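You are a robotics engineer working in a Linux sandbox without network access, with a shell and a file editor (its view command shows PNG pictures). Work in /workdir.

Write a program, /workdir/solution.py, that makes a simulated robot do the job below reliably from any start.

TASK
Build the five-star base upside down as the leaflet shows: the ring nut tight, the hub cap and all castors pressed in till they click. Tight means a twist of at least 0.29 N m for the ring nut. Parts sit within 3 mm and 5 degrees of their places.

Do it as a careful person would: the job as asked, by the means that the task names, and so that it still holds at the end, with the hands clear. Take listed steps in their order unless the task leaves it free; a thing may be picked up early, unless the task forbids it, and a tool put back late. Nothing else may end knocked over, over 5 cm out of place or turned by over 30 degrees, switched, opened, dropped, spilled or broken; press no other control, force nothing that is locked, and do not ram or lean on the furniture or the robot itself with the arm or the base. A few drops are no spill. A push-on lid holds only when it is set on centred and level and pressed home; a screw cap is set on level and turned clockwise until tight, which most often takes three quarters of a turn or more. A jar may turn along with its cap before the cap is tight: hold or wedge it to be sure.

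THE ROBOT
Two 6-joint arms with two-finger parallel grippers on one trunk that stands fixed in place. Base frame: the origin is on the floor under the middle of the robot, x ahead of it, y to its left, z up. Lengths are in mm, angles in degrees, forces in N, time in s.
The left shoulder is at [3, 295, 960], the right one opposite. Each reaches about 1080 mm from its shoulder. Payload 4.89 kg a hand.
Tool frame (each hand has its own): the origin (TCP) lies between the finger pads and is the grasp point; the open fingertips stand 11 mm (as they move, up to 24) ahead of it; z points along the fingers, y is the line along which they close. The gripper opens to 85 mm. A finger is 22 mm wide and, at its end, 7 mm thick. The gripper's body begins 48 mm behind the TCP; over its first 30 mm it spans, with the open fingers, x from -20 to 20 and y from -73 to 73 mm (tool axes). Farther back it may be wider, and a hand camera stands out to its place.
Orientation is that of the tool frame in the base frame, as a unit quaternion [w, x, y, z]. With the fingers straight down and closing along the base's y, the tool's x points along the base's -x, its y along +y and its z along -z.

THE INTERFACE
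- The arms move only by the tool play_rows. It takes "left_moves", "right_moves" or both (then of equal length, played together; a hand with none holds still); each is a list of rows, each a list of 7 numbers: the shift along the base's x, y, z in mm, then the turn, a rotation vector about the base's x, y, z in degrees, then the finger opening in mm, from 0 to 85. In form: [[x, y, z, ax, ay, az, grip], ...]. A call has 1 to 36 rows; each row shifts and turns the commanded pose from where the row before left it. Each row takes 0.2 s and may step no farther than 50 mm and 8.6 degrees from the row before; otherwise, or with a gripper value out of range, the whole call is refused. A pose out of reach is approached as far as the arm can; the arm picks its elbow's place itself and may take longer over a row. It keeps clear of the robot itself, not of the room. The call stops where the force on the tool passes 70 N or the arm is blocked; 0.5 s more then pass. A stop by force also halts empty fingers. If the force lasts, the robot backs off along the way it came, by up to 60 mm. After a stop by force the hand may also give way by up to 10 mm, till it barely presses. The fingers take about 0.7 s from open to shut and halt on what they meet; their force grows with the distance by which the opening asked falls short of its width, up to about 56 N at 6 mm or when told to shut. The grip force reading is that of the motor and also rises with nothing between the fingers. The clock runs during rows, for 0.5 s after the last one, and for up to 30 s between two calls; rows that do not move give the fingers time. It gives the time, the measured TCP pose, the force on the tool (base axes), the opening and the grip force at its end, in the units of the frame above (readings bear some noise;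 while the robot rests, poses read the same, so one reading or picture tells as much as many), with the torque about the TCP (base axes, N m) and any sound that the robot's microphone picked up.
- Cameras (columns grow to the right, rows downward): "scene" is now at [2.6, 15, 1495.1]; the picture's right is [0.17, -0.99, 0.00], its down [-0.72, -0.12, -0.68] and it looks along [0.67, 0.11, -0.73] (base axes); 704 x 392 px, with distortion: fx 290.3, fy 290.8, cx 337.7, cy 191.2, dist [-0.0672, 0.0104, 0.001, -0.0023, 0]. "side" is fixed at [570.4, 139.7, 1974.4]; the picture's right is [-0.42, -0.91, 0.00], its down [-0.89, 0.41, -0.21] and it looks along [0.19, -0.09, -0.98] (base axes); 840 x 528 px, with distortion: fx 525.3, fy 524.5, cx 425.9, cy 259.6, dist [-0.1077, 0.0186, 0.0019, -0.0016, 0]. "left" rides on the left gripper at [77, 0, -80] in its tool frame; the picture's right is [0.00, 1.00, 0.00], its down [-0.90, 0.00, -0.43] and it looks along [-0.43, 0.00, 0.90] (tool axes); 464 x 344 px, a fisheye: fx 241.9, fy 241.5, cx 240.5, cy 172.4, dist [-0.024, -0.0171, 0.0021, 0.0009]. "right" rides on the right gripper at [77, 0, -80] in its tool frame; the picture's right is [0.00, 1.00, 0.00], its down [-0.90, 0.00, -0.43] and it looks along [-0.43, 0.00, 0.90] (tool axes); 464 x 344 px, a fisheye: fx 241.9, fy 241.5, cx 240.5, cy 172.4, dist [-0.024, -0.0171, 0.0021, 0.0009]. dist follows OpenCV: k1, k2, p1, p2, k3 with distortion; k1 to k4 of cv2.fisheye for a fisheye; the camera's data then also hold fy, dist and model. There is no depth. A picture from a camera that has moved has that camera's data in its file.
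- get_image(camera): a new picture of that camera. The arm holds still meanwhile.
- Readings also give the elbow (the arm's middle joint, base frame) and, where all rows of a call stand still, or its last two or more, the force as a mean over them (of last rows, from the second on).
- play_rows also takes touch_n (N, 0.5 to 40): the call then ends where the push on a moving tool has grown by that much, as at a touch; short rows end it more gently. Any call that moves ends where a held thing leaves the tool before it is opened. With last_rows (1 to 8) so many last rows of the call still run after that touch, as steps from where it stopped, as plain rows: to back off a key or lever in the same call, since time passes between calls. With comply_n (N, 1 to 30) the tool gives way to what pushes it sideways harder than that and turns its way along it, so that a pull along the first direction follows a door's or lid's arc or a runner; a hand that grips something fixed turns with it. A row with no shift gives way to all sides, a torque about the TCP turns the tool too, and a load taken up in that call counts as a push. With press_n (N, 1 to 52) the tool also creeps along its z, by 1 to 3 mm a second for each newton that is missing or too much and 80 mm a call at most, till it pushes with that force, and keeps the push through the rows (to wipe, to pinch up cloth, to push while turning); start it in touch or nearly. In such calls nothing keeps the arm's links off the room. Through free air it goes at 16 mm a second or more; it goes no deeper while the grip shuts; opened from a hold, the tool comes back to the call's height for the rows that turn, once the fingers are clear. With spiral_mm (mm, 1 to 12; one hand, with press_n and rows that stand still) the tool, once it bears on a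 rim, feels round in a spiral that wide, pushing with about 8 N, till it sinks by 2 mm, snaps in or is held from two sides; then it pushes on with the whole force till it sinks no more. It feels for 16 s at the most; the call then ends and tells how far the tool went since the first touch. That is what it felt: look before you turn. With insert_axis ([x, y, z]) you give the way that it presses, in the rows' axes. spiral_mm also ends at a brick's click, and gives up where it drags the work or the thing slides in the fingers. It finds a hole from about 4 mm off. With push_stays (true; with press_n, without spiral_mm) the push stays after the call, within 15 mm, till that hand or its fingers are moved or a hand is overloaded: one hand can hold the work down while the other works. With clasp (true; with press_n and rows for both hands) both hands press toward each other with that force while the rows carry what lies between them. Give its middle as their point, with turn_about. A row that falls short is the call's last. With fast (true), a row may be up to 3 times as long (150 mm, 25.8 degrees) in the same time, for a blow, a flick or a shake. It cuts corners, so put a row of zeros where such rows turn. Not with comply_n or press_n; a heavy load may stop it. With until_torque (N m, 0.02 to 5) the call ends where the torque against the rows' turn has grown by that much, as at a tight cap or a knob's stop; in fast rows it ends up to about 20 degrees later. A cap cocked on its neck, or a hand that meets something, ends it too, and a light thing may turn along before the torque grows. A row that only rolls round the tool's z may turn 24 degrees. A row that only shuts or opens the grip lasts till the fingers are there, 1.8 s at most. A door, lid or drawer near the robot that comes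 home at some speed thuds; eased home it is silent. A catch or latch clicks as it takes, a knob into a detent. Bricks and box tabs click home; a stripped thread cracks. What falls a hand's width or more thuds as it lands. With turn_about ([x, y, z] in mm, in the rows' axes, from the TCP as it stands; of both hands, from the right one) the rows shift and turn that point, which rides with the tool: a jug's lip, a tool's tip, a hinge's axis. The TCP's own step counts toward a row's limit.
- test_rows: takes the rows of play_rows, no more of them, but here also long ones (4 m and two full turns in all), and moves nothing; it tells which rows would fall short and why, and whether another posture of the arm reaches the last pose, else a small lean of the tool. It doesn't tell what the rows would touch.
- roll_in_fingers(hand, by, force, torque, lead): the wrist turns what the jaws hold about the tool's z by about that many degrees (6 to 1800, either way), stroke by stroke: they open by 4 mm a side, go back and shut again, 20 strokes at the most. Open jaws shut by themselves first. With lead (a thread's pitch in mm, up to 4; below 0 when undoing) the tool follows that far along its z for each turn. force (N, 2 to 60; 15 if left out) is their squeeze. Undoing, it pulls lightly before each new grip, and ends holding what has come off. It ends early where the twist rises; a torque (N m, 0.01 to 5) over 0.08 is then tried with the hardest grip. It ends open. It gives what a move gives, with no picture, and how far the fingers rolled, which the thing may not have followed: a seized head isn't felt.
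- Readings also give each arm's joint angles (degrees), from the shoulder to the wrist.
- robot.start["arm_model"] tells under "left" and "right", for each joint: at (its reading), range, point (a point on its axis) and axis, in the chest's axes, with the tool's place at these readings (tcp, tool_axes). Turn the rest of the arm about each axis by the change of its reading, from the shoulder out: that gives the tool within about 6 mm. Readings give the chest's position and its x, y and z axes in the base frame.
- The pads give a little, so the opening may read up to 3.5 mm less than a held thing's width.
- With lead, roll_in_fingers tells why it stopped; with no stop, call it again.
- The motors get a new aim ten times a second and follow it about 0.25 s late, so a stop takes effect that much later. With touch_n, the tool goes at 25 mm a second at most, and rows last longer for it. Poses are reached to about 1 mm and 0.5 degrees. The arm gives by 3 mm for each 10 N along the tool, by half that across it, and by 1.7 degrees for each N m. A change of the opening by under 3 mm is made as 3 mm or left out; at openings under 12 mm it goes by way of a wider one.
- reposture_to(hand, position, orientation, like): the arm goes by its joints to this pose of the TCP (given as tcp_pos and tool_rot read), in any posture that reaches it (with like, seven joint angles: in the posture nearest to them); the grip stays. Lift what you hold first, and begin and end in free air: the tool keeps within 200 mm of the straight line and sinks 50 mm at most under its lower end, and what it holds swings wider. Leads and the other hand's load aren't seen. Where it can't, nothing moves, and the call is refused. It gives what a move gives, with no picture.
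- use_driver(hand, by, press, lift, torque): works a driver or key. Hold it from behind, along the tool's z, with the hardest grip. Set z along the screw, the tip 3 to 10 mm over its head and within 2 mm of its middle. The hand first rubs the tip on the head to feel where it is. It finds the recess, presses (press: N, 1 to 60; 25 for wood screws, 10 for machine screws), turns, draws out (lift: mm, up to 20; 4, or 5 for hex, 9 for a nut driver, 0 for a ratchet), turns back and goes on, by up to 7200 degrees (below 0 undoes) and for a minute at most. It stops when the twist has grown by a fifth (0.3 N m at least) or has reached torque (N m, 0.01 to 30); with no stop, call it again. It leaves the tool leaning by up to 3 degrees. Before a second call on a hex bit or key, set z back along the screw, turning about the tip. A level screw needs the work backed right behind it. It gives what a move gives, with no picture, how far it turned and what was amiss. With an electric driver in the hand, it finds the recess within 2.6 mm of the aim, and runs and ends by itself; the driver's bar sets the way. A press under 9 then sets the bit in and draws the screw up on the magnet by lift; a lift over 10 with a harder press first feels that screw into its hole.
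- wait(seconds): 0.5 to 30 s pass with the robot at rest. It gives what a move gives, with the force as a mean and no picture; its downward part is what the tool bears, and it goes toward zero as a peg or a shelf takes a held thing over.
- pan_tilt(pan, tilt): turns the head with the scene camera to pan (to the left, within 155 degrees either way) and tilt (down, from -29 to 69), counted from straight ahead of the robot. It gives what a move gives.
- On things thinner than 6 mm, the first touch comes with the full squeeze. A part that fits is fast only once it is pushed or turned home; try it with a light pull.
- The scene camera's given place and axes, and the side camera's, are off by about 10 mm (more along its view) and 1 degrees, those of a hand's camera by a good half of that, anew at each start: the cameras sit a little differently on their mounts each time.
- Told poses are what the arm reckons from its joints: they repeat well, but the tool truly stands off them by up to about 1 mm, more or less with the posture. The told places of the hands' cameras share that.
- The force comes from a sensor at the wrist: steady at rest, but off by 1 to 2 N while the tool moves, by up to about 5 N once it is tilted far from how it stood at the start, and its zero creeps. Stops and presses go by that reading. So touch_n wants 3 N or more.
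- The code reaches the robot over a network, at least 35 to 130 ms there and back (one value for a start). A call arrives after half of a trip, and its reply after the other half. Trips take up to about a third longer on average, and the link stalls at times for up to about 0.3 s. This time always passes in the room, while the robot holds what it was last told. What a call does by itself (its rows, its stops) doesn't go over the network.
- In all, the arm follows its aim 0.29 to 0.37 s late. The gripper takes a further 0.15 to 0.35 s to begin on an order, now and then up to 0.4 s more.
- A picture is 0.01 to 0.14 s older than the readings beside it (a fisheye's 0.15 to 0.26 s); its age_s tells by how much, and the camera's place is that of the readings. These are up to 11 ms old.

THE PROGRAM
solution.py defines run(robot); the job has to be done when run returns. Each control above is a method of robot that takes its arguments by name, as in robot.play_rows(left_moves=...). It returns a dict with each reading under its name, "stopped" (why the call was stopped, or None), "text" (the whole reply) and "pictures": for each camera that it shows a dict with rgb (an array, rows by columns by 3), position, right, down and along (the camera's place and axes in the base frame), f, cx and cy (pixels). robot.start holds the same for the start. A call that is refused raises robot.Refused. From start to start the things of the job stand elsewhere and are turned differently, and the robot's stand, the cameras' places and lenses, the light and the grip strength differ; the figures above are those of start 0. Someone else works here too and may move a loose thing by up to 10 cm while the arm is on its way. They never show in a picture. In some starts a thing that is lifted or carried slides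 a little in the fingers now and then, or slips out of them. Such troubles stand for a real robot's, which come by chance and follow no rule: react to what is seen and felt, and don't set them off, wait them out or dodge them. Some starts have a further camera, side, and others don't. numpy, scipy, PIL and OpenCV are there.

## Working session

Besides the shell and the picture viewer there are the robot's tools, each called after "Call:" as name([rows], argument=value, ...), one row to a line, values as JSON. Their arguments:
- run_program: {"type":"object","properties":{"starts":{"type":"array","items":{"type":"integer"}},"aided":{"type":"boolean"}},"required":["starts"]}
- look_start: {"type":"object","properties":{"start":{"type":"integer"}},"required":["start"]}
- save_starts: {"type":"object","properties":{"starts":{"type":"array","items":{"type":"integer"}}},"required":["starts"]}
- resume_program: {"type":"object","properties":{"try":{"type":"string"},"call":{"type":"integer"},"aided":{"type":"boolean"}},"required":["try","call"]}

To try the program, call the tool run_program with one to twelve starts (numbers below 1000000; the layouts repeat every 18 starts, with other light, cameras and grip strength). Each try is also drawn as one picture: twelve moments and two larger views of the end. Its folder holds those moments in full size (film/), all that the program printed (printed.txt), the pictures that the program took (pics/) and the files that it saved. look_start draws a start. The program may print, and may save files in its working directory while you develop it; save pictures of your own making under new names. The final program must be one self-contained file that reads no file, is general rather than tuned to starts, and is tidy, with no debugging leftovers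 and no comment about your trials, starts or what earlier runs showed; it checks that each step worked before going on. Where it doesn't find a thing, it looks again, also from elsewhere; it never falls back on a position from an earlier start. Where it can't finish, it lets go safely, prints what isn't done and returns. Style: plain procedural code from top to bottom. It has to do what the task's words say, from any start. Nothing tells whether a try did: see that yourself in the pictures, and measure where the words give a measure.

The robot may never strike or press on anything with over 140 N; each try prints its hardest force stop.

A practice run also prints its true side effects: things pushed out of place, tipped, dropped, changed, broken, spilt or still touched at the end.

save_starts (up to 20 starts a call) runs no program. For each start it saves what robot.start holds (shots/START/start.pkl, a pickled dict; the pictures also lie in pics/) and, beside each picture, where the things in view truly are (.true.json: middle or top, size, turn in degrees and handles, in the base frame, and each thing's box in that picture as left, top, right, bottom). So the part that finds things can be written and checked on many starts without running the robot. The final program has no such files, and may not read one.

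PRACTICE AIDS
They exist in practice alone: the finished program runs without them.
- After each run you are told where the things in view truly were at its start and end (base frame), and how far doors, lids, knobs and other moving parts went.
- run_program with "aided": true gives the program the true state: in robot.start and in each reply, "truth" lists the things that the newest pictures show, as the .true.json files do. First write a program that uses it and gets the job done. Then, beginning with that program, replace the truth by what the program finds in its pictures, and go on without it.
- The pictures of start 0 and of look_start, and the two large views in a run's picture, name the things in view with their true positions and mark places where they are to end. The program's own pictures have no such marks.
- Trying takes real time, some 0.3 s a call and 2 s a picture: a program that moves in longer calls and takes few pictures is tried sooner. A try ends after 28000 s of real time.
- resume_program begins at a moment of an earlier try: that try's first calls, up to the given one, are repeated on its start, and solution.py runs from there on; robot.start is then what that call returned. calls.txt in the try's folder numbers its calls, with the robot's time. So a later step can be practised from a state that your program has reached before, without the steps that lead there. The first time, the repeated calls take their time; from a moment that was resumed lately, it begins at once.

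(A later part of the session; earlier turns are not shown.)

```bash
cd /workdir; cat src/d_planning.py
```

```text
# ---------------------------------------------------------------------------------- planning

DOWN = np.diag([-1.0, 1, -1])
SPINS = np.array([frame(rotation=turn(Z, yaw)) for yaw in range(0, 360, 15)])
CORNER = np.array([350, -850])                  # where the height maps begin
SHOULDERS = {"left": np.array([60, 420, 960]), "right": np.array([60, -420, 960])}
LENS, SIGHT = np.array([77, 0, -80]), np.array([-0.43, 0, 0.903])   # the camera on the tool


def wrist(hand, place, pointing):
    """The joints of the wrist, from the tool inwards, its middle link and the arm's stretch."""
    shoulder = SHOULDERS[hand]
    side = np.sign(shoulder[1])
    outer = place - 242 * pointing
    away = outer - shoulder
    azimuth = (np.arctan2(away[..., 1], away[..., 0])
               + side * np.arcsin(np.minimum(134 / length(away[..., :2]), 1)))
    across = np.stack([-np.sin(azimuth), np.cos(azimuth), 0 * azimuth], -1)
    link = unit(np.cross(pointing, across))
    inner = outer - 100 * link
    forearm = inner + 134 * side * across
    joints = [outer, inner, (inner + forearm) / 2, forearm, 0.85 * forearm + 0.15 * shoulder]
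    return Record(joints=np.stack(joints, -2), link=link, stretch=length(forearm - shoulder))


def roll_of(hand, tools):
    """The angle of the arm's last joint, anticlockwise as seen from behind the tool."""
    link = wrist(hand, tools[..., :3, 3], tools[..., :3, 2]).link
    return np.degrees(np.arctan2(-np.sum(link * tools[..., :3, 1], -1),
                                 -np.sum(link * tools[..., :3, 0], -1)))


def nearest_hand(point):
    return min(HANDS, key=lambda hand: wrist(hand, point, -Z).stretch)


def tool_at(hand, place, pointing, roll):
    x = turn(pointing, -roll) @ -wrist(hand, place, pointing).link
    return frame(place, np.array([x, np.cross(pointing, x), pointing]).T)


def in_reach(hand, tools, rise=0):
    stretch = wrist(hand, tools[..., :3, 3] + rise * Z, tools[..., :3, 2]).stretch
    return (stretch < 808) & (abs(roll_of(hand, tools)) < 168) & (tools[..., 2, 2] < -0.48)


@lru_cache
def hand_points(opening, width):
    """Points on the fingers, open and on a thing of that width, on the gripper and the camera."""
    points = [(x, y, -50) for x in (-20, 0, 20) for y in (-14, 0, 14)]
    points += [(x, y, z) for x in (62, 77, 92) for y in (-14, 14) for z in (-72, -108)]
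    points += [(x, y, z) for x, y in circle(38)[::4] for z in (-72, -110, -150, -190)]
    for side, half in product((1, -1), (opening / 2, width / 2)):
        tip = fingertip(2 * half)
        points += [(x, side * (half + y), tip) for x in (-11, -4, 4, 11) for y in (0, 7.5)]
        points += [(x, side * (half + y), tip - z) for x in (-11, 11)
                   for y, z in ((0, 13), (10, 13), (0, 26), (13, 26))]
        points += [(x, side * (half + y), tip - z) for x in (-18, 0, 18)
                   for y, z in ((0, 42), (16, 42), (32, 46), (32, 80))]
    return np.array(points)


def height_maps(things, margins=(1, 2, 5, 9, 45)):
    """How high the things stand over each mm of the table, widened by each of the margins."""
    heights = {margin: np.full((1000, 1900), TOP, np.uint16) for margin in margins}
    for block in sorted(blocks(things), key=lambda points: points[:, 2].max()):
        hull = cv2.convexHull(np.round(block[:, 1::-1] - CORNER[::-1]).astype(np.int32))
        for margin, image in heights.items():
            cv2.fillConvexPoly(image, hull, round(block[:, 2].max()))
            cv2.polylines(image, [hull], True, round(block[:, 2].max()), 2 * margin)
    return heights


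def sunk(heights, points):
    """How far the lowest of each set of points lies under a height map; below 0 if all are clear."""
    cells = np.clip(points[..., :2] + 0.5 - CORNER, 0, np.array(heights.shape) - 1).astype(np.int32)
    return np.max(heights[cells[..., 0], cells[..., 1]] - points[..., 2], axis=-1)


def carried(poses, points):
    return points @ np.swapaxes(poses[..., :3, :3], -1, -2) + poses[..., None, :3, 3]


def surroundings(*without):
    return [item for item in SCENE.boards + SCENE.backdrop + SCENE.parts
            if not any(item is other for other in without)]


def hand_costs(hand, tools, points, heights, rise=70):
    """How awkward each tool pose is; endless where the arm can't take it or rise from it."""
    costs = np.full(tools.shape[:-2], np.inf)
    able = in_reach(hand, tools) & in_reach(hand, tools, rise)
    tools = tools[able]
    arm, points = wrist(hand, tools[:, :3, 3], tools[:, :3, 2]), carried(tools, points)
    cost = (4 * (1 + tools[:, 2, 2]) + (roll_of(hand, tools) / 170) ** 2
            + ramp(arm.stretch, 770, 808) + 2 * ramp(-tools[:, 2, 0], 0.2, 0.8))
    for margin, price in ((1, np.inf), (2, 8), (5, 2), (9, 0.7)):
        cost[sunk(heights[margin], points) > -1] += price
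    cost[sunk(heights[45], arm.joints - 60 * Z) > 0] = np.inf
    costs[able] = cost
    return costs


def viewpoint(hand, point, like, distance):
    """A pose, turned much like the one given, from which the hand's camera looks at a point."""
    outward = turn(Z, heading(point - SHOULDERS[hand]))
    tools = []
    for lean, yaw in product(range(0, 61, 6), range(0, 360, 15)):
        rotation = outward @ turn(Y, -lean) @ outward.T @ turn(Z, yaw) @ DOWN
        tools.append(frame(point - rotation @ (LENS + distance * SIGHT), rotation))
    tools = np.array(tools)
    unlike = np.arccos(np.clip((np.sum(tools[:, :3, :3] * like, (1, 2)) - 1) / 2, -1, 1))
    slant = ramp(tools[:, 2, :3] @ SIGHT, -0.85, -0.4)
    heights, points = height_maps(surroundings()), hand_points(85, 85) + 10 * Z
    for rise in (0, 30, 60, 100):
        costs = hand_costs(hand, frame(rise * Z) @ tools, points, heights, 0) + 3 * (unlike + slant)
        if np.isfinite(costs.min()):
            return shifted(tools[np.argmin(costs)], rise * Z)
    return None


def grips_round(point, floor, width, leans, yaws=(0,), price=0, pose=np.eye(4), room=11):
    """Grips on a point from above, leaning about the line of closing, the pads above the floor."""
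    grips, height = [], point[2] - floor
    for yaw, lean in product(yaws, leans):
        rotation, slant = turn(Z, yaw) @ turn(Y, -lean) @ DOWN, np.radians(abs(lean))
        inset = min(height / (2 * np.sin(slant) + 1e-9), 11)
        depth = min((height - inset * np.sin(slant)) / np.cos(slant), 15.5)
        place = point - rotation @ (np.sign(lean) * (11 - inset), 0, fingertip(width) - depth)
        grips.append(Record(pose=pose @ frame(place, rotation), width=width, opening=width + room,
                            price=price))
    return grips


def leg_grips():
    """Across the beam from above, best near its middle, and from each other face."""
    grips = [grip for x, price in ((88, 0), (62, 1), (120, 3), (165, 6), (15, 6))
             for yaw, extra in ((0, 0), (180, 3))
             for grip in grips_round((x, 0, 22), 9, round(2 * rail(x)) - 4 * (x < 30), LEANS,
                                     (yaw,), price + extra)]
    for roll, x in product((90, -90, 180), (100, 60, 140)):
        face = frame((0, 0, 14.9), turn(X, roll))
        grips += grips_round((x, 0, 9), 2.5, 29, (0, 25, -25), (0, 180), abs(x - 100) / 20, face)
    return grips


def castor_grips():
    """Across the wheels' faces or their treads, from the side of the treads or of a face."""
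    grips = (grips_round((0, 0, 0), -20, 44, (0, 15, 30, 45), (180,))
             + grips_round((0, 0, 0), -20, 44, (-15, -30, -45), (180,), 2)   # the stem is hidden
             + grips_round((0, 0, 0), -20, 44, LEANS, (0,), 4)
             + grips_round((1.7, 0, 0), -17, 54, (45,), (90, -90))
             + grips_round((1.7, 0, 0), -17, 54, (-45,), (90, -90), 2))
    for spin in range(60, 301, 15):
        grips += grips_round((0, 0, 0), -8, 44, (0,), (0, 180), 3, frame(rotation=turn(Y, spin)))
    for face, side in ((AXLE, 1), (FLIP @ AXLE, -1)):
        past_stem = side * np.array([30, 60, 210, 240])
        for height, floor, price in ((4, -11, 0), (16, 4, 1)):
            grips += grips_round((1.7, 0, height), floor, 54, LEANS[:5], (90, -90), price, face)
            grips += grips_round((0, 0, height), floor, 52, (0, 20, -20), past_stem, price + 1, face)
        grips += grips_round((0, 0, 19), 10, 52, (20, -20, 35, -35), (0, 45, 135, 180, 225, 315),
                             4, face)
    return grips


LEANS = (0, 15, -15, 30, -30, 45, -45)
LYING = frame(rotation=turn(Y, 78.6))           # has z up where a bush lies on its side
GRIPS = {
    "hub": grips_round((0, 0, 58), 42, 34, LEANS[:5], range(0, 360, 15)),
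    "leg": leg_grips(),
    "plate": grips_round((0, 0, 15.5), 5.5, 50, LEANS),
    "nut": grips_round((0, 0, 14.5), 3, 55, LEANS),
    "cap": (grips_round((0, 0, 19.5), 11.5, 37, LEANS)
            + grips_round((0, 0, -1.5), -9.5, 20, (45, -45, 58, -58), pose=FLIP)
            + grips_round((0, 0, -11.5), -19, 37, (45, -45, 58, -58), price=1, pose=FLIP)),
    "bush": (grips_round((0, 0, 24.5), 15, 24, (0, 15, 30, 45))
             + grips_round((0, 0, 24.5), 15, 24, (-15, -30, -45), price=2)  # the shank is hidden
             + grips_round((0, 0, -8), -18, 16, LEANS, pose=FLIP)
             + grips_round((-22, 0, 4.6), -5, 24, (0, 20, -20, 40, -40), (0, 180), 1, LYING)
             + grips_round((-2, 0, 0.6), -5, 16, (-50,), (0,), 1, LYING)
             + grips_round((-2, 0, 0.6), -5, 16, (50,), (180,), 1, LYING)
             + grips_round((-13.5, 0, 3), -4, 27, (0,), (90, -90), 3, frame(rotation=turn(Y, 90)))),
    "castor": castor_grips(),
}
# How far from lying flat a part may be let go; it then tips over the rest of the way.
TIPS = {"leg": 35, "bush": 35, "cap": 24}


def pinches(item):
    """Grips on a part however it lies, along level lines on which it is wider than round about."""
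    grips, grid = [], lattice(0 * X, item.shape.radius, 4)[..., [0, 2, 1]]
    for yaw in range(0, 180, 10):
        pose = frame(middle(item), turn(Z, yaw))
        points, sides = apply(pose, grid).reshape(-1, 3), []
        for eye in apply(pose, np.array([9000 * Y, -9000 * Y])):
            side = length(points - eye) - cast([item], eye, unit(points - eye))[0]
            sides.append(np.float32(side).reshape(grid.shape[:2]))
        widest = [side > cv2.dilate(side, np.ones((5, 5)), anchor=(1, 2)) - 1.5 for side in sides]
        usable = widest[0] & widest[1] & (sides[0] + sides[1] < 72)
        for point, near, far in zip(grid[usable], sides[0][usable], sides[1][usable]):
            grips += grips_round(point + (near - far) / 2 * Y, point[2] - 6, round(near + far),
                                 (0, 25, -25), (0, 180), length(point) / 6, pose)
    return grips


def cheapest_grip(grips, heights):
    """Of grips that are given in the base frame, the cheapest with its cost and its hand."""
    def cost(hand, grip):
        points = hand_points(grip.opening, grip.opening)
        return grip.price + hand_costs(hand, grip.pose[None], points, heights)[0]
    return min(((cost(hand, grip), hand, grip) for hand, grip in product(HANDS, grips)),
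               key=first, default=(np.inf, None, None))


def same_poses(kind, pose):
    """The poses in which a part looks as it does in this one."""
    if kind not in ROUND:
        return pose[None]
    y = unit(np.cross(Z + 0.01 * X, pose[:3, 2]))
    return frame(pose[:3, 3], np.array([np.cross(y, pose[:3, 2]), y, pose[:3, 2]]).T) @ SPINS


def grip_costs(kind, poses, heights):
    """The cost of each hand (first axis) on a part in each of the poses with each grip (last)."""
    def cost(hand, grip):
        points = hand_points(grip.opening, grip.width)
        return grip.price + hand_costs(hand, poses @ grip.pose, points, heights)
    return np.array([np.stack([cost(hand, grip) for grip in GRIPS[kind]], -1) for hand in HANDS])


def free_spots(heights):
    """The spots of the bare table between the boards that have most room round them."""
    free = np.uint8(heights[1] == TOP)
    free[:int(SCENE.area[0, 0] - CORNER[0])] = 0
    left, right = (int(board.pose[1, 3] - CORNER[1]) for board in SCENE.boards)
    free[:, left:] = free[:, :right] = 0
    room, spots = cv2.distanceTransform(free, cv2.DIST_L2, 5), []
    for _ in range(7):
        row, column = np.unravel_index(np.argmax(room), room.shape)
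        spots.append(np.array([*(CORNER + (row, column)), TOP], float))
        cv2.circle(room, (int(column), int(row)), 80, 0, -1)
    return spots


def has_room(item, heights):
    return sunk(heights[9], apply(item.pose, skin(item))) < 1


def stopovers(kind, heights):
    """Ways to lay a part down on free spots: for each, its poses at rest, then tipped both ways."""
    poses = []
    for spot, (lean, _) in product(free_spots(heights), RESTS[kind][:2 if kind in ROUND else 4]):
        tip = TIPS.get(kind, 0) * (kind == "leg" or lean.any())
        for yaw in range(0, 360, 30) if kind not in ROUND or lean.any() else [0]:
            flat, *tipped = (resting(kind, turn(Z, yaw) @ turn(lean + roll * X, 1), spot)
                             for roll in (0, tip, -tip))
            if has_room(flat, heights):
                ways = [flat.pose] + [shifted(t.pose, 4 * Z) for t in tipped if kind in TIPS]
                poses.append([same_poses(kind, pose) for pose in ways])
    return np.array(poses)


def plan(item, goals, stops):
    """For each hand and grip, the cost of getting a part into one of the goal poses, and where
    to take it first if it may be laid down and taken anew so many times on the way."""
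    kind, heights = item.kind, height_maps(surroundings(item))
    # A bush is let go above its seat, where the fingertips meet the leg, and slides home.
    costs = grip_costs(kind, frame(8 * Z * (kind == "bush")) @ goals, heights)
    costs[:, (goals[:, None] @ [grip.pose for grip in GRIPS[kind]])[..., 2, 2] > -0.68] = np.inf
    loose = height_maps([p for p in SCENE.parts if not p.fitted and p is not item], (2,))[2]
    costs[:, sunk(loose, carried(goals, skin(item))) > 2] = np.inf
    if kind == "castor":        # once fitted, it stands in the way of taking others close by
        for other in parts(kind, False):
            near = length((goals[:, :3, 3] - middle(other))[:, :2]) < 125
            costs[:, near] += 12 * (other is not item)
    ahead, targets, direct = costs.min(1), goals[costs.argmin(1)], np.ones(costs[:, 0].shape, bool)
    rests = stopovers(kind, heights) if stops else []
    if len(rests):
        costs = grip_costs(kind, rests, heights)        # by hand, rest, tip, spin and grip
        costs[:, :, 1:] += 3
        for _ in range(stops):
            onward = (costs[:, :, 0] + ahead[:, None, None]).min((0, 2, 3))
            through = (costs + onward[:, None, None, None] + 6).reshape(2, -1, costs.shape[-1])
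            better = through.min(1) < ahead
            targets[better] = rests.reshape(-1, 4, 4)[through.argmin(1)][better]
            ahead, direct = np.minimum(ahead, through.min(1)), direct & ~better
    return Record(ahead=ahead, targets=targets, direct=direct)


def choose(item, way):
    """The cheapest hand and grip to take a part with, given the way on from there."""
    poses = same_poses(item.kind, item.pose)
    costs = grip_costs(item.kind, poses, height_maps(surroundings(item))) + way.ahead[:, None]
    hand, pose, grip = np.unravel_index(np.argmin(costs), costs.shape)
    return Record(cost=costs.min(), item=item, hand=HANDS[hand], pose=poses[pose],
                  grip=GRIPS[item.kind][grip], target=way.targets[hand, grip],
                  direct=way.direct[hand, grip])


def handiest(items, goals):
    """The cheapest choice for any of the parts; stopovers count only where none is easy."""
    for stops in (0, 2):
        choice = min((choose(item, plan(item, goals, stops)) for item in items),
                     key=attrgetter("cost"))
        if choice.cost < 8:
            break
    trace("choice", choice.hand, round(choice.cost, 1), choice.direct, [g is choice.grip for g in GRIPS[choice.item.kind]].index(True), say(choice.item))  #DBG
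    return choice


def parts(kind, fitted=None):
    return [p for p in SCENE.parts if p.kind == kind and fitted in (None, p.fitted)]


def forget(item):
    SCENE.parts = [p for p in SCENE.parts if p is not item]


def seats(kind):
    """The places for a kind of part: what carries each, and where on that it lies."""
    if kind == "bush":
        return [(leg, frame((SOCKET, 0, 9.8))) for leg in parts("leg", True)]
    if kind == "castor":
        return [(bush, frame(4.9 * Z)) for bush in parts("bush", True)]
    if kind == "leg":
        return [(hub, frame(spoke @ X * PIN, spoke)) for hub in parts("hub") for spoke in STAR]
    return [(hub, frame({"plate": 29.8, "nut": 54, "cap": 62.8}[kind] * Z)) for hub in parts("hub")]


def nearest_seat(kind, pose):
    return min(seats(kind), key=lambda pair: length((pair[0].pose @ pair[1] - pose)[:3, 3]))


def vacancies(kind):
    """For each place that is still empty, all poses in which a part would fill it."""
    spins = np.eye(4)[None] if kind == "leg" else SPINS @ frame(-STEM * (kind == "castor"))
    return [carrier.pose @ seat @ spins for carrier, seat in seats(kind)
            if all(length(middle(thing(kind, carrier.pose @ seat)) - middle(p)) > 90
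                   for p in parts(kind, True))]


def building_site(hub):
    """The pose of the hub that leaves most room for the star and is within easiest reach; once
    it is set down, it stays unless it gains much by a move."""
    heights = height_maps(surroundings(hub, *parts("leg")), (3, 6, 14, 25, 40))
    front, between = SCENE.area[0, 0], np.mean([board.pose[1, 3] for board in SCENE.boards])
    sites = np.array([hub.pose] + [
        frame((front + x, between + y, TOP), turn(Z, heading(hub.pose[:3, 0]) + yaw))
        for x, y, yaw in product(range(130, 320, 10), range(-80, 90, 10), range(-36, 36, 4))])
    beam = np.array([(x, y, 0) for x in (60, 90, 120, 150, 180, 205, 229, 243) for y in (-14, 14)])
    star = carried(sites[:, None], np.array([beam @ spoke.T for spoke in STAR]))
    sockets = carried(sites, np.array([spoke @ X * (PIN + SOCKET) for spoke in STAR]))
    costs = sum(price * (sunk(heights[margin], star) > 5).sum(1)
                for margin, price in zip(heights, (30, 8, 3, 1.5, 0.5)))
    overhang = front - sockets[..., 0]
    costs += np.sum(ramp(overhang, -15, 15) + 10 * ramp(overhang, 15, 70), 1)
    costs += np.sum(ramp(length((sockets - SHOULDERS["right"])[..., :2]), 880, 1040), 1)
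    costs += 8 * ramp(length((sites[:, :3, 3] - SHOULDERS["left"])[:, :2]), 780, 900)
    taken = height_maps(surroundings(*base(), hub), (6,))[6]
    costs[1:] += 100 * (sunk(taken, carried(sites[1:], skin(hub))) > 5)
    if hub.fitted:
        costs[1:] += 20 + length(sockets[1:] - sockets[0]).max(1) / 15
    return sites[np.argmin(costs)]
```

```bash
cd /workdir; cat src/e_moving.py src/f_keeping.py
```

```text
# ------------------------------------------------------------------------------------ moving

ROBOT = Record(link=None, clicks=0, misses=0)
# For each arm: its readings, the opening asked for, the one with which it lets go, what it holds
# and the pose of that in the tool frame.
ARMS = {hand: Record(pose=None, width=85, twist=0, opening=85, wide=85, load=None, hold=None)
        for hand in HANDS}
PARKS = {"left": frame((560, 640, 1000), DOWN), "right": frame((560, -560, 1000), DOWN)}


def note(reply):
    """Keeps the readings of a reply, and moves what a hand holds along with it."""
    for hand, arm in ARMS.items():
        w, *axis = reply[hand + "_tool_rot"]
        angle = 2 * np.degrees(np.arctan2(length(np.array(axis)), w))
        arm.pose = frame(reply[hand + "_tcp_pos"], turn(unit(np.array(axis)), angle))
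        arm.width, arm.twist = reply[hand + "_gripper_width"], reply[hand + "_moment"][2]
        if arm.load:
            arm.load.pose = arm.pose @ arm.hold
    heard = [line for line in reply.get("text", "").splitlines() if line.startswith("heard")]
    ROBOT.clicks += any("snap" in line or "click" in line for line in heard)


def rows(hand, start, end, stride, angle=8):
    """Equal rows from one pose to another, with the hand's opening."""
    step = np.r_[end[:3, 3] - start[:3, 3], turn_vector(end[:3, :3] @ start[:3, :3].T)]
    count = int(np.ceil(max(length(step[:3]) / stride, length(step[3:]) / angle) - 0.002))
    return [[*map(float, step / max(count, 1)), float(ARMS[hand].opening)]] * count


def still(hand, count):
    return [[0, 0, 0, 0, 0, 0, float(ARMS[hand].opening)]] * count


def play(hand, moves, **options):
    """Plays rows with one hand; gives why they were stopped, if they were."""
    arm, stopped = ARMS[hand], None
    while moves and not stopped:
        reply = ROBOT.link.play_rows(**{hand + "_moves": moves[:36]}, **options)
        note(reply)
        trace_reply(hand, moves[:36], options, reply)  #DBG
        moves, stopped = moves[36:], reply["stopped"]
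    if arm.load and (arm.width < 8 or "left the tool" in (stopped or "")):
        lost, arm.load = arm.load, None
        forget(lost)
        raise RuntimeError(f"the {lost.kind} slipped out of the fingers")
    return stopped


def set_fingers(hand, opening):
    ARMS[hand].opening = opening
    play(hand, still(hand, 1))


def bulk(hand, opening):
    """Points on the hand and on its load in the tool frame, now and at another opening."""
    arm = ARMS[hand]
    points = hand_points(round(opening or arm.width), round(arm.width))
    return np.r_[points, apply(arm.hold, skin(arm.load))] if arm.load else points


def lift(hand, height):
    pose = ARMS[hand].pose
    play(hand, rows(hand, pose, shifted(pose, height * Z), 15))


def route(hand, goal, opening):
    """Tool poses from above the hand's pose to above the goal, clear of all that is known."""
    start = ARMS[hand].pose
    shift, bend = (goal - start)[:3, 3], turn_vector(swing(start[:3, 2], goal[:3, 2]))
    roll, last = roll_of(hand, start), roll_of(hand, goal)
    count = int(max(length(shift) / 65, (abs(last - roll) + length(bend)) / 15)) + 1
    way = np.array([tool_at(hand, start[:3, 3] + share * shift, turn(bend, share) @ start[:3, 2],
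                            roll + share * (last - roll))
                    for share in np.linspace(0, 1, 2 * count + 1)])
    heights = height_maps(surroundings(ARMS[hand].load), (18, 45))
    if count > 2 and not ARMS[hand].load:       # high enough for parts that aren't known
        heights[18] = np.maximum(heights[18], TOP + 72)
    joints = wrist(hand, way[:, :3, 3], way[:, :3, 2]).joints
    level = way[:, 2, 3] + np.maximum(sunk(heights[18], carried(way, bulk(hand, opening))) + 24,
                                      np.maximum(sunk(heights[45], joints - 70 * Z), 0))
    level = np.max([level, np.r_[level[1:], 0], np.r_[0, level[:-1]]], axis=0)
    way[:, 2, 3] = np.minimum(np.maximum.accumulate(level), np.maximum.accumulate(level[::-1])[::-1])
    return [within_reach(hand, pose) for pose in way[::2]]


def within_reach(hand, pose):
    """The pose, drawn towards the shoulder as far as it is beyond the arm's reach."""
    excess = max(wrist(hand, pose[:3, 3], pose[:3, 2]).stretch - 811, 0)
    return shifted(pose, 1.05 * excess * unit((SHOULDERS[hand] - pose[:3, 3]) * (1, 1, 0)))


def travel(hand, goal, opening=None):
    """Takes the hand up, over what is in its way and down to the goal, the other hand parked."""
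    arm, other = ARMS[hand], HANDS[hand == "left"]
    if goal is not PARKS[hand] and length((ARMS[other].pose - PARKS[other])[:3, 3]) > 30:
        travel(other, PARKS[other])
    goal = within_reach(hand, goal)
    way = route(hand, goal, opening)
    moves = rows(hand, arm.pose, way[0], 20 if arm.load else 40) + still(hand, 1)
    arm.opening = opening or arm.opening
    for start, end in zip(way, way[1:]):
        moves += rows(hand, start, end, *((35, 9) if arm.load else (80, 20)))
    moves += still(hand, 1) + rows(hand, way[-1], goal, 30) + still(hand, 1)
    if play(hand, moves, fast=True) or length((arm.pose - goal)[:3, 3]) > 12:
        raise RuntimeError(f"the {hand} hand was held up on its way")
    if abs(arm.width - arm.opening) > 2 and not arm.load:
        set_fingers(hand, arm.opening)


def feel_down(hand, goal, beyond=0, stride=5):
    """Lowers the hand to the goal and so far beyond, or till it touches; gives the height left."""
    arm = ARMS[hand]
    above = shifted(goal, (arm.pose - goal)[2, 3] * Z)
    play(hand, rows(hand, arm.pose, above, 5, 2)
         + rows(hand, above, shifted(goal, -beyond * Z), stride), touch_n=5)
    return (arm.pose - goal)[2, 3]


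def grasp(hand, tool, grip):
    """Comes down to the tool pose and shuts the fingers on what is there."""
    arm = ARMS[hand]
    points = apply(tool, hand_points(grip.opening, grip.opening))
    above = sunk(height_maps(surroundings(), (9,))[9], points) + 6
    ROBOT.misses += 1
    travel(hand, shifted(tool, above * Z), grip.opening)
    if all(feel_down(hand, tool) > 3 for _ in range(2)):
        raise RuntimeError("the fingers met something on their way down")
    arm.wide, arm.idle_twist = grip.opening, arm.twist
    set_fingers(hand, 0)
    if not -6 < arm.width - grip.width < 4:
        release(hand)
        raise RuntimeError("the part wasn't between the fingers")
    ROBOT.misses = 0


def release(hand):
    """Opens the fingers and draws them back."""
    arm = ARMS[hand]
    arm.load = None
    set_fingers(hand, arm.wide)
    play(hand, rows(hand, arm.pose, arm.pose @ frame(-25 * Z), 25))


def look(hand):
    arm = ARMS[hand]
    view = new_view(hand, ROBOT.link.get_image(camera=hand)["pictures"][hand], arm.pose, arm.width)
    trace_view(view)  #DBG
    return view


def look_at(hand, point, like, distance):
    """A view of the point, in a list that is empty if the hand can't take one."""
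    pose = viewpoint(hand, point, like, distance)
    if pose is None:
        return []
    travel(hand, pose, None if ARMS[hand].load else 85)
    return [look(hand)]
# ---------------------------------------------------------------------- keeping track of things

LOOKOUTS = {"left": [(745, 330), (935, 330), (935, 650), (745, 650)],
            "right": [(745, -330), (935, -330), (925, -50), (745, -50)]}
TOURS = cycle([(0, 0, 0), (-40, -130, 30), (-100, 70, -40)])    # ahead, outwards and yaw


def survey():
    """Views of the whole table by both hands, from other places on each tour."""
    views, (ahead, outwards, yaw) = [], next(TOURS)
    for hand in HANDS:
        side = np.sign(SHOULDERS[hand][1])
        spots = [np.array([x + ahead, y + side * outwards, TOP]) for x, y in LOOKOUTS[hand]]
        for spot in [middle(hub) for hub in parts("hub", True)] + spots:
            views += look_at(hand, spot, turn(Z, side * yaw) @ DOWN, 330)
    return views


def calibrate(hand, hub, far_views):
    """Looks at the hub from four sides, to learn where it is and how the camera sits."""
    spot, views = middle(hub), []
    outward = turn(Z, heading(spot - SHOULDERS[hand]))
    for yaw, lean, aside in ((0, 30, 50), (-75, 20, 0), (0, 10, -50), (75, 20, 0)):
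        views += look_at(hand, spot + aside * outward @ Y,
                         outward @ turn(Z, yaw) @ turn(Y, -lean) @ DOWN, 210)
    slack = (10, 10, 0.1, 0.2, 0.2, 5)
    fit([hub], views, [], slack, reaches=(14, 10, 6, 4), calibrate=hand)
    rivals = [resting("hub", turn(Z, yaw), middle(hub)) for yaw in range(0, 72, 6)]
    hub.pose = max(rivals, key=lambda rival: fit([rival], views, [], FLAT, reaches=(4, 2))).pose
    more = [view for view in far_views if view.hand == hand and clarity(view, hub) > 0.25]
    score = fit([hub], views + more, [], slack, reaches=(5, 4, 3, 2, 2), calibrate=hand)
    trace("calibrated", hand, len(views), round(score, 2), say(hub), MOUNT[hand][:3, 3], turn_vector(MOUNT[hand][:3, :3]))  #DBG
    if len(views) < 3 or score < 0.55:
        MOUNT[hand] = np.eye(4)
        raise RuntimeError("the hub isn't seen clearly")


def get_bearings():
    """Learns the table, the boards, the cameras and where the parts lie."""
    views = survey()
    learn_wood(views)
    find_furniture(views)
    spots = [guess.spot for guess in guesses("hub", views, [], SCENE.area)]
    if not spots:
        raise RuntimeError("the hub isn't in sight")
    SCENE.parts = [resting("hub", np.eye(3), min(spots, key=ground))]
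    for hand in HANDS[::-1]:
        calibrate(hand, SCENE.parts[0], views)
    find_furniture(views)
    search_missing(views)
    SCENE.surveyed = True


def on_table(*without):
    without += tuple(arm.load for arm in ARMS.values())
    return [p for p in SCENE.parts if not any(p is item for item in without)]


def base():
    """The hub, then all that is fitted to it."""
    return parts("hub", True) + [p for p in SCENE.parts if p.fitted and p.kind != "hub"]


def move_base(moves, views, enough):
    """Moves the base by that move which the views bear out best; tells whether they bear out any."""
    fitted, loose = base(), [p for p in SCENE.parts if not p.fitted]
    best = (0.45, fitted)
    for move in moves:
        rival = [thing(p.kind, move @ p.pose) for p in fitted]
        score = fit(rival, views, loose + rival, FLAT, reaches=(8, 4, 2))
        best = max(best, (score - abs(heading(move[:3, 0])) / 1000, rival), key=first)
        if best[0] > enough:
            break
    trace("base", round(best[0], 2), len(moves), change(fitted[0].pose, best[1][0].pose))  #DBG
    for item, rival in zip(fitted, best[1]):
        item.pose = rival.pose
    return best[1] is not fitted


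def follow_base(views):
    """Follows small shifts and turns of the base; tells whether it is seen about where it was."""
    return move_base([turned(np.eye(4), turn(Z, yaw), middle(base()[0]))
                      for yaw in (0, 1.5, -1.5, 3, -3, 5, -5, 7, -7, 10, -10)], views, 0.65)


def find_base(views):
    """Finds the base where it was or, if it was moved, by its legs or its bare hub."""
    centre, marks = middle(base()[0]), parts("leg", True) or base()
    views = best_views(views, base()[0], 4)
    if not follow_base(views):
        found = search(marks[0].kind, views, [p for p in SCENE.parts if not p.fitted], len(marks),
                       area_round(centre, 280))
        moves = [level_move(known.pose, seen.pose) for seen, known in product(found, marks)
                 if seen.pose[2, 2] > 0.99]
        move_base([move for move in moves if length(apply(move, centre) - centre) < 160], views, 1)


def sits_right(item, goal):
    """Whether a part lies well within the tolerance of a goal pose."""
    point, axis = STEM * (item.kind == "castor"), 0 if item.kind == "leg" else 2
    return (length(apply(item.pose, point) - apply(goal, point)) < 2.5
            and angle_between(item.pose[:3, axis], goal[:3, axis]) < 5)


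def search_missing(views):
    """Looks on the table for the parts that aren't known."""
    for kind, count in COUNTS.items():
        if len(parts(kind)) < count:
            SCENE.parts += search(kind, views, on_table(), count - len(parts(kind)), SCENE.area)
    trace("stock", {name: len(parts(name)) for name in COUNTS})  #DBG


def search_aloft(kind, views):
    """Looks for a part that lies unnoticed in one of its places or on top of other things."""
    for poses in vacancies(kind) if kind not in ("hub", "cap") else []:
        rivals = [thing(kind, pose) for pose in (poses if kind == "castor" else poses[:1])]
        merit, item = recognise(rivals, views, on_table(), 6)
        trace("   seat", round(merit, 2), say(item))  #DBG
        if merit > 0.5 and length((middle(item) - middle(rivals[0]))[:2]) < 45:
            return [item]
    return search(kind, views, on_table(), 1, SCENE.area, 33)


def take_stock(kind):
    """Checks the parts that can have moved and looks for the missing, most for those of a kind."""
    views = survey()
    if base():
        find_base(views)
    for item in on_table():
        movable = not item.fitted or item.kind == "leg" and not parts("plate", True)
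        if movable and max(clarity(view, item) for view in views) > 0.45:
            merit, seen = recognise([item], views, on_table(item), 10)
            trace("   check", round(merit, 2), say(seen))  #DBG
            if merit < 0.4 or item.fitted and length(middle(seen) - middle(item)) > 8:
                forget(item)
            item.pose = level_move(item.pose, seen.pose) @ item.pose if item.fitted else seen.pose
    search_missing(views)
    if len(parts(kind)) < COUNTS[kind]:
        views += survey()
        search_missing(views)
    if len(parts(kind)) < COUNTS[kind]:
        SCENE.parts += search_aloft(kind, views)


def inspect(hand, item, like, doubt):
    """Looks closely at a loose part from two sides, and round about if its merit there leaves
    doubt; tells whether it has been seen closely."""
    spot, others = middle(item), on_table(item)
    aside = turn(Z, -50 * np.sign(roll_of(hand, frame(spot, like)) + 0.1)) @ like
    views = look_at(hand, spot, aside, 175) + look_at(hand, spot, like, 165)
    merit, seen = recognise([item], views, others, 16) if views else (0, item)
    trace("inspect", round(merit, 2), say(seen), change(item.pose, seen.pose))  #DBG
    found = []
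    if merit < doubt:
        views = look_at(hand, spot, aside, 300) + look_at(hand, spot, like, 300)
        found = search(item.kind, views, others, 1, area_round(spot, 130)) if views else []
    if merit < 0.33 and not found:
        forget(item)
        raise RuntimeError(f"the {item.kind} isn't where it was")
    item.pose = (found + [seen])[0].pose
    return not found
```

```bash
cd /workdir; cat src/g_building.py src/z_debug.py
```

```text
# ---------------------------------------------------------------------------------- building

ORDER = ("hub", "leg", "plate", "nut", "cap", "bush", "castor")
CLICKING = ("cap", "castor")
# How deep each part goes into its place, how far short of that it may stop by a light push, and
# how far the hand stands back to see the place.
FITS = {"leg": (14.6, 3, 0), "plate": (43.5, 3, 75), "nut": (19.3, 3, 45), "cap": (10.5, 6, 35),
        "bush": (20, 8, 10), "castor": (22.1, 7, 25)}
TIGHT = 0.29                                    # N m


def lay_down(hand, target, doubt=6):
    """Sets the hand's load down on the table, which it may meet sooner or later by the doubt."""
    item, tool = ARMS[hand].load, target @ inverse(ARMS[hand].hold)
    travel(hand, shifted(tool, (10 + doubt) * Z))
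    feel_down(hand, tool, doubt, 4)
    release(hand)
    item.pose = at_rest(item).pose


def lay_aside(hand):
    """Sets the hand's load down as low as it can lie, where it is out of the way of the legs."""
    arm, others = ARMS[hand], surroundings(ARMS[hand].load)
    heights = height_maps(others)
    planned = height_maps(others + [thing("leg", poses[0]) for poses in vacancies("leg")])
    leans = [turn(axis, lean) for axis in (X, Y) for lean in range(-45, 46, 15)]
    ways = [resting(arm.load.kind, turn(Z, yaw) @ lean @ DOWN @ arm.hold[:3, :3], spot)
            for spot, yaw, lean in product(free_spots(planned), range(0, 360, 30), leans)]
    ways += arm.origins
    costs = hand_costs(hand, np.array([way.pose for way in ways]) @ inverse(arm.hold),
                       hand_points(arm.wide, round(arm.width)) - 2 * Z, heights)
    costs += [(middle(way)[2] - TOP) / 2 + length(corners(at_rest(way)) - corners(way)).max() / 4
              + 100 * (not has_room(way, heights)) + 20 * (not has_room(way, planned))
              for way in ways]
    if not np.isfinite(costs.min()):
        raise RuntimeError(f"there is no room to lay the {arm.load.kind} down")
    lay_down(hand, ways[np.argmin(costs)].pose, 15)


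def make_room(item, goals):
    """Lays aside what blocks the places of a part, else the part itself or a neighbour of it."""
    blocked = not np.isfinite(plan(item, goals, 0).ahead.min())
    points = carried(goals, skin(item)) if blocked else corners(item)
    gaps = [(length(points - middle(p)).min() * (p is not item), p) for p in SCENE.parts
            if not p.fitted and not (blocked and p is item)]
    for gap, part in sorted(gaps, key=first):
        if gap < 100:
            cost, hand, grip = cheapest_grip(pinches(part), height_maps(surroundings()))
            trace("pinch", blocked, round(cost, 1), hand, grip and grip.width, say(part))  #DBG
            if np.isfinite(cost):
                grasp(hand, grip.pose, grip)
                arm = ARMS[hand]
                arm.load, arm.hold, arm.origins = part, inverse(arm.pose) @ part.pose, []
                return lay_aside(hand)
    raise RuntimeError(f"there is no way to take the {item.kind} to its place")


def check_hold(hand, view):
    """Sees how the load lies in the fingers; it may have slid down or turned in them."""
    arm, item = ARMS[hand], ARMS[hand].load
    axes, pads = arm.pose[:3, :3], apply(arm.pose, 6 * Z)
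    slack, spins, rivals = (1.5, 0.8, 0.7, 0.7, 1.5, 0.7), [0], []
    if item.kind == "castor":           # it rolls easily about its axle
        slack, spins = (2, 2, 2, 3, 3, 3), (0, 10, -10, 20, -20, 32, -32)
    for spin, drop, tip in product(spins, (0, 3, 6, 10), (0, 7, -7)):
        if abs(spin) < 15 or not (drop or tip):
            pose = shifted(item.pose @ frame(rotation=turn(Y, spin)), -drop * Z)
            rival = thing(item.kind, turned(pose, turn(axes[:, 1], tip), pads))
            share = fit([rival], [view], on_table(), slack, axes)
            doubt = 0.08 * bool(drop or tip) + 0.005 * abs(spin)
            rivals.append((support(rival, [view], on_table(), share - doubt), share, rival.pose))
    _, share, pose = max(rivals, key=first)
    trace("hold", round(share, 2), change(arm.hold, inverse(arm.pose) @ pose))  #DBG
    if share < 0.4:
        raise RuntimeError(f"the {item.kind} has turned in the fingers")
    item.pose, arm.hold = pose, inverse(arm.pose) @ pose


def push_home(hand, kind, tool, spiral):
    """Lowers the load into its place and presses it if it has to click; tells if it is home."""
    def press(force, count, **options):
        play(hand, still(hand, count), press_n=force, insert_axis=[0, 0, -1], **options)
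        return (ARMS[hand].pose - tool)[2, 3]

    (depth, short, _), clicks = FITS[kind], ROBOT.clicks
    left = feel_down(hand, tool, 6, 3)
    if left > max(depth - 5, short):
        left = press(10, 3, spiral_mm=spiral)
    if short < left < depth - 3:                # caught on the way in
        left = press(12, 3, spiral_mm=2)
    trace("left", round(left, 1), (ARMS[hand].pose - tool)[:2, 3])  #DBG
    near = -4.5 < left < short
    for force in (25, 40, 52, 52):
        if kind in CLICKING and near and ROBOT.clicks == clicks:
            press(force, 5)
    return ROBOT.clicks > clicks if kind in CLICKING else near


def install(hand, target):
    """Puts the hand's load into its place on the base and lets go of it there."""
    arm, item = ARMS[hand], ARMS[hand].load
    depth, _, back = FITS[item.kind]
    carrier = nearest_seat(item.kind, target)[0]
    seat = inverse(carrier.pose) @ target
    for spiral in (4, 5, 6, 7):
        tool = carrier.pose @ seat @ inverse(arm.hold)
        travel(hand, shifted(tool, (depth + 22) * Z - back * unit(tool[:3, 0] * (1, 1, 0))))
        view = look(hand)
        check_hold(hand, view)
        if not follow_base([view]):
            raise RuntimeError("the base isn't where it was")
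        before = carrier.pose  #DBG
        stack = [p for p in base() if length((p.pose - carrier.pose)[:2, 3]) < 5]
        score = (  #DBG
        fit(stack, [view], SCENE.parts, np.divide(FLAT, 3), reaches=(3, 2))
        ); trace("carrier", round(score, 2), change(before, carrier.pose))  #DBG
        tool = carrier.pose @ seat @ inverse(arm.hold)
        travel(hand, shifted(tool, (depth + 7) * Z))
        if push_home(hand, item.kind, tool, spiral):
            item.fitted = item.kind in CLICKING
            release(hand)
            return confirm(hand, item, carrier, seat)
        lift(hand, depth + 25)
    raise RuntimeError(f"the {item.kind} didn't go into its place")


def confirm(hand, item, carrier, seat):
    """Looks whether a part that was let go sits in its place, and keeps where that is."""
    item.pose = carrier.pose @ seat
    views = look_at(hand, middle(item), ARMS[hand].pose[:3, :3], 165)
    if not follow_base(views):
        raise RuntimeError("the base isn't where it was")
    goal = item.pose = carrier.pose @ seat
    score = fit([item], views, on_table(), (2, 2, 1, 1, 1, 2))
    trace("confirm", round(score, 2), change(goal, item.pose))  #DBG
    if not (item.fitted or score > 0.4 and sits_right(item, goal)):
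        raise RuntimeError(f"the {item.kind} doesn't sit right")
    item.pose, item.fitted = goal, True
    fit([item], views, on_table(), np.divide(FLAT, 3), reaches=(3, 2))


def slide_base(site):
    """Draws the hub, with the legs on its pins, over the table to another site."""
    hub = parts("hub")[0]
    choice = choose(hub, plan(hub, site[None], 0))
    if not np.isfinite(choice.cost):
        raise RuntimeError("the hub is out of reach")
    hand, arm = choice.hand, ARMS[choice.hand]
    grasp(hand, hub.pose @ choice.grip.pose, choice.grip)
    start = arm.pose
    play(hand, rows(hand, start, site @ inverse(hub.pose) @ start, 5, 1.5), touch_n=15)
    for item in base():
        item.pose = level_move(start, arm.pose) @ item.pose
    release(hand)
    if not follow_base(look_at(hand, middle(hub), arm.pose[:3, :3], 260)):
        raise RuntimeError("the base didn't follow the hand")


def advance(kind):
    """Takes the handiest loose part of a kind to its place, or a step nearer to it."""
    if not parts(kind, False) or not parts("hub"):
        raise RuntimeError(f"no loose {kind} is in sight")
    hub = parts("hub")[0]
    site = building_site(hub) if kind in ("hub", "leg") else hub.pose
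    if hub.fitted and not np.allclose(site, hub.pose):
        return slide_base(site)
    goals = (site @ [frame(rotation=spoke) for spoke in STAR] if kind == "hub"
             else np.concatenate(vacancies(kind)))
    choice = handiest(parts(kind, False), goals)
    item = choice.item
    for doubt in (0.45 if kind == "castor" else 0.6, 0.33, 0.33):
        hand, like = choice.hand, (choice.pose @ choice.grip.pose)[:3, :3]
        if not np.isfinite(choice.cost):
            hand, like = nearest_hand(middle(item)), DOWN
        sure = inspect(hand, item, like, doubt)
        choice = handiest([item], goals)
        if sure:
            break
    if not np.isfinite(choice.cost) or ROBOT.misses % 3 == 2:
        return make_room(item, goals)
    hand, arm = choice.hand, ARMS[choice.hand]
    grasp(hand, choice.pose @ choice.grip.pose, choice.grip)
    arm.load, arm.hold = item, inverse(arm.pose) @ choice.pose
    arm.origins = [thing(kind, choice.pose)]
    if choice.direct and kind != "hub":
        return install(hand, choice.target)
    lay_down(hand, choice.target)
    if choice.direct:
        sure = inspect(hand, item, arm.pose[:3, :3], 0.6)
        item.fitted = sure and length((item.pose - choice.target)[:3, 3]) < 12


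def align_legs():
    """Pinches each leg that has swung on its pins back into line."""
    hub = parts("hub")[0]
    hand = nearest_hand(middle(hub))
    views = [view for yaw in (-35, 35) for view in
             look_at(hand, middle(hub), turn(Z, yaw) @ DOWN, 300)]
    if not follow_base(views):
        raise RuntimeError("the base isn't where it was")
    for leg in parts("leg"):
        goal = hub.pose @ nearest_seat("leg", leg.pose)[1]
        score = fit([leg], views, on_table(), FLAT, reaches=(8, 4, 2))
        trace("leg", round(score, 2), change(goal, leg.pose))  #DBG
        if score > 0.45 and angle_between(leg.pose[:3, 0], goal[:3, 0]) > 1.1:
            grips = grips_round((150, 0, 22), 9, 26, LEANS[:5], (0, 180), pose=goal, room=24)
            cost, hand, grip = cheapest_grip(grips, height_maps(surroundings(leg)))
            if np.isfinite(cost):
                grasp(hand, grip.pose, grip)
                release(hand)
                leg.pose = goal


def roll_nut(hand, step, count, **options):
    """Rolls the hand clockwise by so many steps; gives why it was stopped, if it was."""
    return play(hand, [[0, 0, 0, *map(float, step * ARMS[hand].pose[:3, 2]), 0]] * count, **options)


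def twist_nut(hand):
    """Winds up the twist on the snug nut by degrees, pressing so that the base stays; gives the
    most that the nut has borne at rest."""
    arm, twist = ARMS[hand], 0
    for force in (20, 20, 20, 25, 30, 35, 40):
        roll_nut(hand, 0.75, 2, press_n=force)
        play(hand, still(hand, 3), press_n=force)
        twist = max(twist, arm.twist - arm.idle_twist)
        if twist > 1.8 * TIGHT:
            break
    return twist


def tighten():
    """Screws the ring nut down stroke by stroke, till it bears more than the twist that is asked."""
    align_legs()
    hub, nut = parts("hub")[0], parts("nut")[0]
    place = hub.pose[:3, 3] + (50.5 + fingertip(55)) * Z
    hand = nearest_hand(place)
    for _ in range(6):
        grasp(hand, tool_at(hand, place, -Z, 156), Record(width=55, opening=70))
        snug = roll_nut(hand, 8.5, 36, press_n=8, until_torque=0.18)
        twist = twist_nut(hand) if snug else 0
        release(hand)
        trace("stroke", snug, round(twist, 2))  #DBG
        SCENE.tight = twist > 1.2 * TIGHT
        if SCENE.tight:
            nut.pose = hub.pose @ frame(47.6 * Z)
        if snug and not follow_base(look_at(hand, middle(hub), DOWN, 300)):
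            raise RuntimeError("the base isn't where it was")
        if SCENE.tight:
            return
    raise RuntimeError("the ring nut doesn't get tight")


def recover(kind):
    """Frees the hands after a mishap and looks the table over."""
    for hand, arm in ARMS.items():
        if arm.opening == 0 and not arm.load:
            release(hand)
        if arm.pose[2, 3] < TOP + 130:
            lift(hand, 70)
        if arm.load and base():
            find_base([look(hand)])
        if arm.load:
            lay_aside(hand)
    if SCENE.surveyed:
        take_stock(kind)


def next_step():
    """The first step of the leaflet that isn't done, if there is one."""
    if not SCENE.surveyed:
        return Record(name="finding the parts", kind="hub", do=get_bearings)
    for kind in ORDER:
        missing = COUNTS[kind] - len(parts(kind, True))
        if missing:
            return Record(name=f"fitting {missing} {kind}(s)", kind=kind, do=partial(advance, kind))
        if kind == "nut" and not SCENE.tight:
            return Record(name="tightening the ring nut", kind=kind, do=tighten)
    return None


def build():
    """Does step after step, recovering from mishaps, till all are done or one keeps failing."""
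    tries, troubled = Counter(), False
    while (step := next_step()) and tries[step.name] < 18:
        tries[step.name] += 1
        try:
            if troubled:
                recover(step.kind)
            else:
                step.do()
            troubled = False
        except (RuntimeError, ROBOT.link.Refused) as mishap:
            print(f"Mishap: {mishap}.")
            trace_mishap(mishap, step)  #DBG
            troubled = True


def stand_clear(hand):
    """Lets go of what the hand holds and takes it away from the work."""
    arm = ARMS[hand]
    try:
        if arm.load:
            lay_aside(hand)
        elif arm.opening == 0:
            release(hand)
        travel(hand, PARKS[hand], 85)
    except (RuntimeError, ROBOT.link.Refused) as mishap:
        print(f"Mishap: {mishap}.")
        if arm.load:
            feel_down(hand, shifted(arm.pose, (TOP - arm.pose[2, 3]) * Z))
            release(hand)
        lift(hand, 80)


def run(robot):
    ROBOT.link = robot
    cv2.setNumThreads(1)
    note(robot.start)
    build()
    for hand in sorted(HANDS, key=lambda side: ARMS[side].pose[2, 3]):
        stand_clear(hand)
    undone = next_step()
    print(f"Not done: {undone.name} and the steps after it." if undone else "The base is built.")
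import pickle, time, traceback
np.set_printoptions(suppress=True, precision=1, linewidth=200)
DEBUG = Record(log=None, views=[], t=0)
def trace(*words):
    if DEBUG.log is None: DEBUG.log = open("log.txt", "w")
    print("%6.1f" % DEBUG.t, *words, file=DEBUG.log, flush=True)
def say(it): return '%s %s z%s yaw %.1f' % (it.kind, middle(it).round(1), np.array2string(it.pose[:3, 2], precision=2), heading(it.pose[:3, 0]))
def change(a, b): return 'moved %s %s' % ((b - a)[:3, 3], turn_vector(b[:3, :3] @ a[:3, :3].T))
def trace_reply(hand, moves, options, reply):
    DEBUG.t = reply["t"]; arm = ARMS[hand]
    extra = [l for l in reply["text"].split("\n") if not l.startswith(("left_", "right_", "chest", "head", "t:", "stopped", "left joints", "right joints", "truth"))]
    trace("   .", hand[0], len(moves), *["%s=%s" % (k[:6], v) for k, v in options.items() if k not in ("insert_axis", "fast")], arm.pose[:3, 3], "lean %.0f roll %.0f" % (angle_between(arm.pose[:3, 2], -Z), roll_of(hand, arm.pose)),
          "F", np.array(reply[hand + "_ft_force"]), "Mz", arm.twist, "w", arm.width, (reply["stopped"] or "").split("): ")[-1][:40], " | ".join(extra)[:150])
def trace_view(view):
    record = dict(vars(view), maps=None, rgb=cv2.imencode(".png", view.rgb)[1], gripper=(view.gripper.pose, ARMS[view.hand].width), mount=dict(MOUNT), wood=dict(WOOD),
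                  parts=[(p.kind, p.pose, p.fitted, any(p is a.load for a in ARMS.values())) for p in SCENE.parts], boards=[(b.kind, b.pose) for b in SCENE.boards])
    with open("views.pkl", "ab") as f: pickle.dump(record, f)
    DEBUG.views.append(0); trace("   view", len(DEBUG.views) - 1, view.hand)
DEBUG.mishaps = Counter()
def trace_mishap(mishap, step):
    trace("MISHAP", mishap, "|", step.name); DEBUG.mishaps[step.name] += "injected" not in str(mishap)
    if DEBUG.mishaps[step.name] > 3:
        if not INJECT or step.kind not in ("bush", "castor", "cap"): raise KeyError("debug abort")
        print("GIVEN UP", step.name); trace("GIVEN UP", step.name); DEBUG.mishaps.clear()
        for kind in {step.kind, "castor"} if step.kind == "bush" else {step.kind}: COUNTS[kind] -= 1
    if DEBUG.t > 2600: raise KeyError("debug abort")
INJECT = 0
if INJECT:
    plain_play, plain_grasp, plain_site = play, grasp, building_site
    DEBUG.fresh, DEBUG.drops, DEBUG.rng, DEBUG.moved = False, Counter(), np.random.default_rng(), False
    def grasp(hand, tool, grip):
        plain_grasp(hand, tool, grip); DEBUG.fresh = True
    def building_site(hub):
        site = plain_site(hub)
        if not DEBUG.moved and not hub.fitted and INJECT > 1: site = shifted(site, np.array([45, -65, 0]))
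        return site
    def play(hand, moves, **options):
        arm = ARMS[hand]
        if arm.load and DEBUG.fresh and options.get("fast"):
            DEBUG.fresh, kind = False, arm.load.kind; key = (kind, len(parts(kind, True)))
            if DEBUG.rng.random() < (0 if DEBUG.drops[key] else dict(hub=0.3, leg=0.45, plate=0.9, nut=0.9, cap=0.7, bush=0.45, castor=0.45)[kind]):
                DEBUG.drops[key] += 1; k = int(DEBUG.rng.integers(2, min(len(moves) - 2, 11) + 1)); wide = min(arm.wide + 10, 85)
                lost, arm.load, arm.opening = arm.load, None, wide; forget(lost); trace("DROP", kind, k, len(moves))
                plain_play(hand, [m if i < k else m[:6] + [float(wide)] for i, m in enumerate(moves)][:min(k + 4, len(moves) - 3)] + still(hand, 2), **options)
                raise RuntimeError(f"injected drop of the {kind}")
        return plain_play(hand, moves, **options)
    def tighten():
        align_legs(); SCENE.tight = True
plain_run = run
def run(robot):
    try: plain_run(robot)
    except Exception:
        trace(traceback.format_exc()); print(traceback.format_exc()[-600:])
    for p in SCENE.parts: trace("end", p.fitted, say(p))
    print("t", DEBUG.t)
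```

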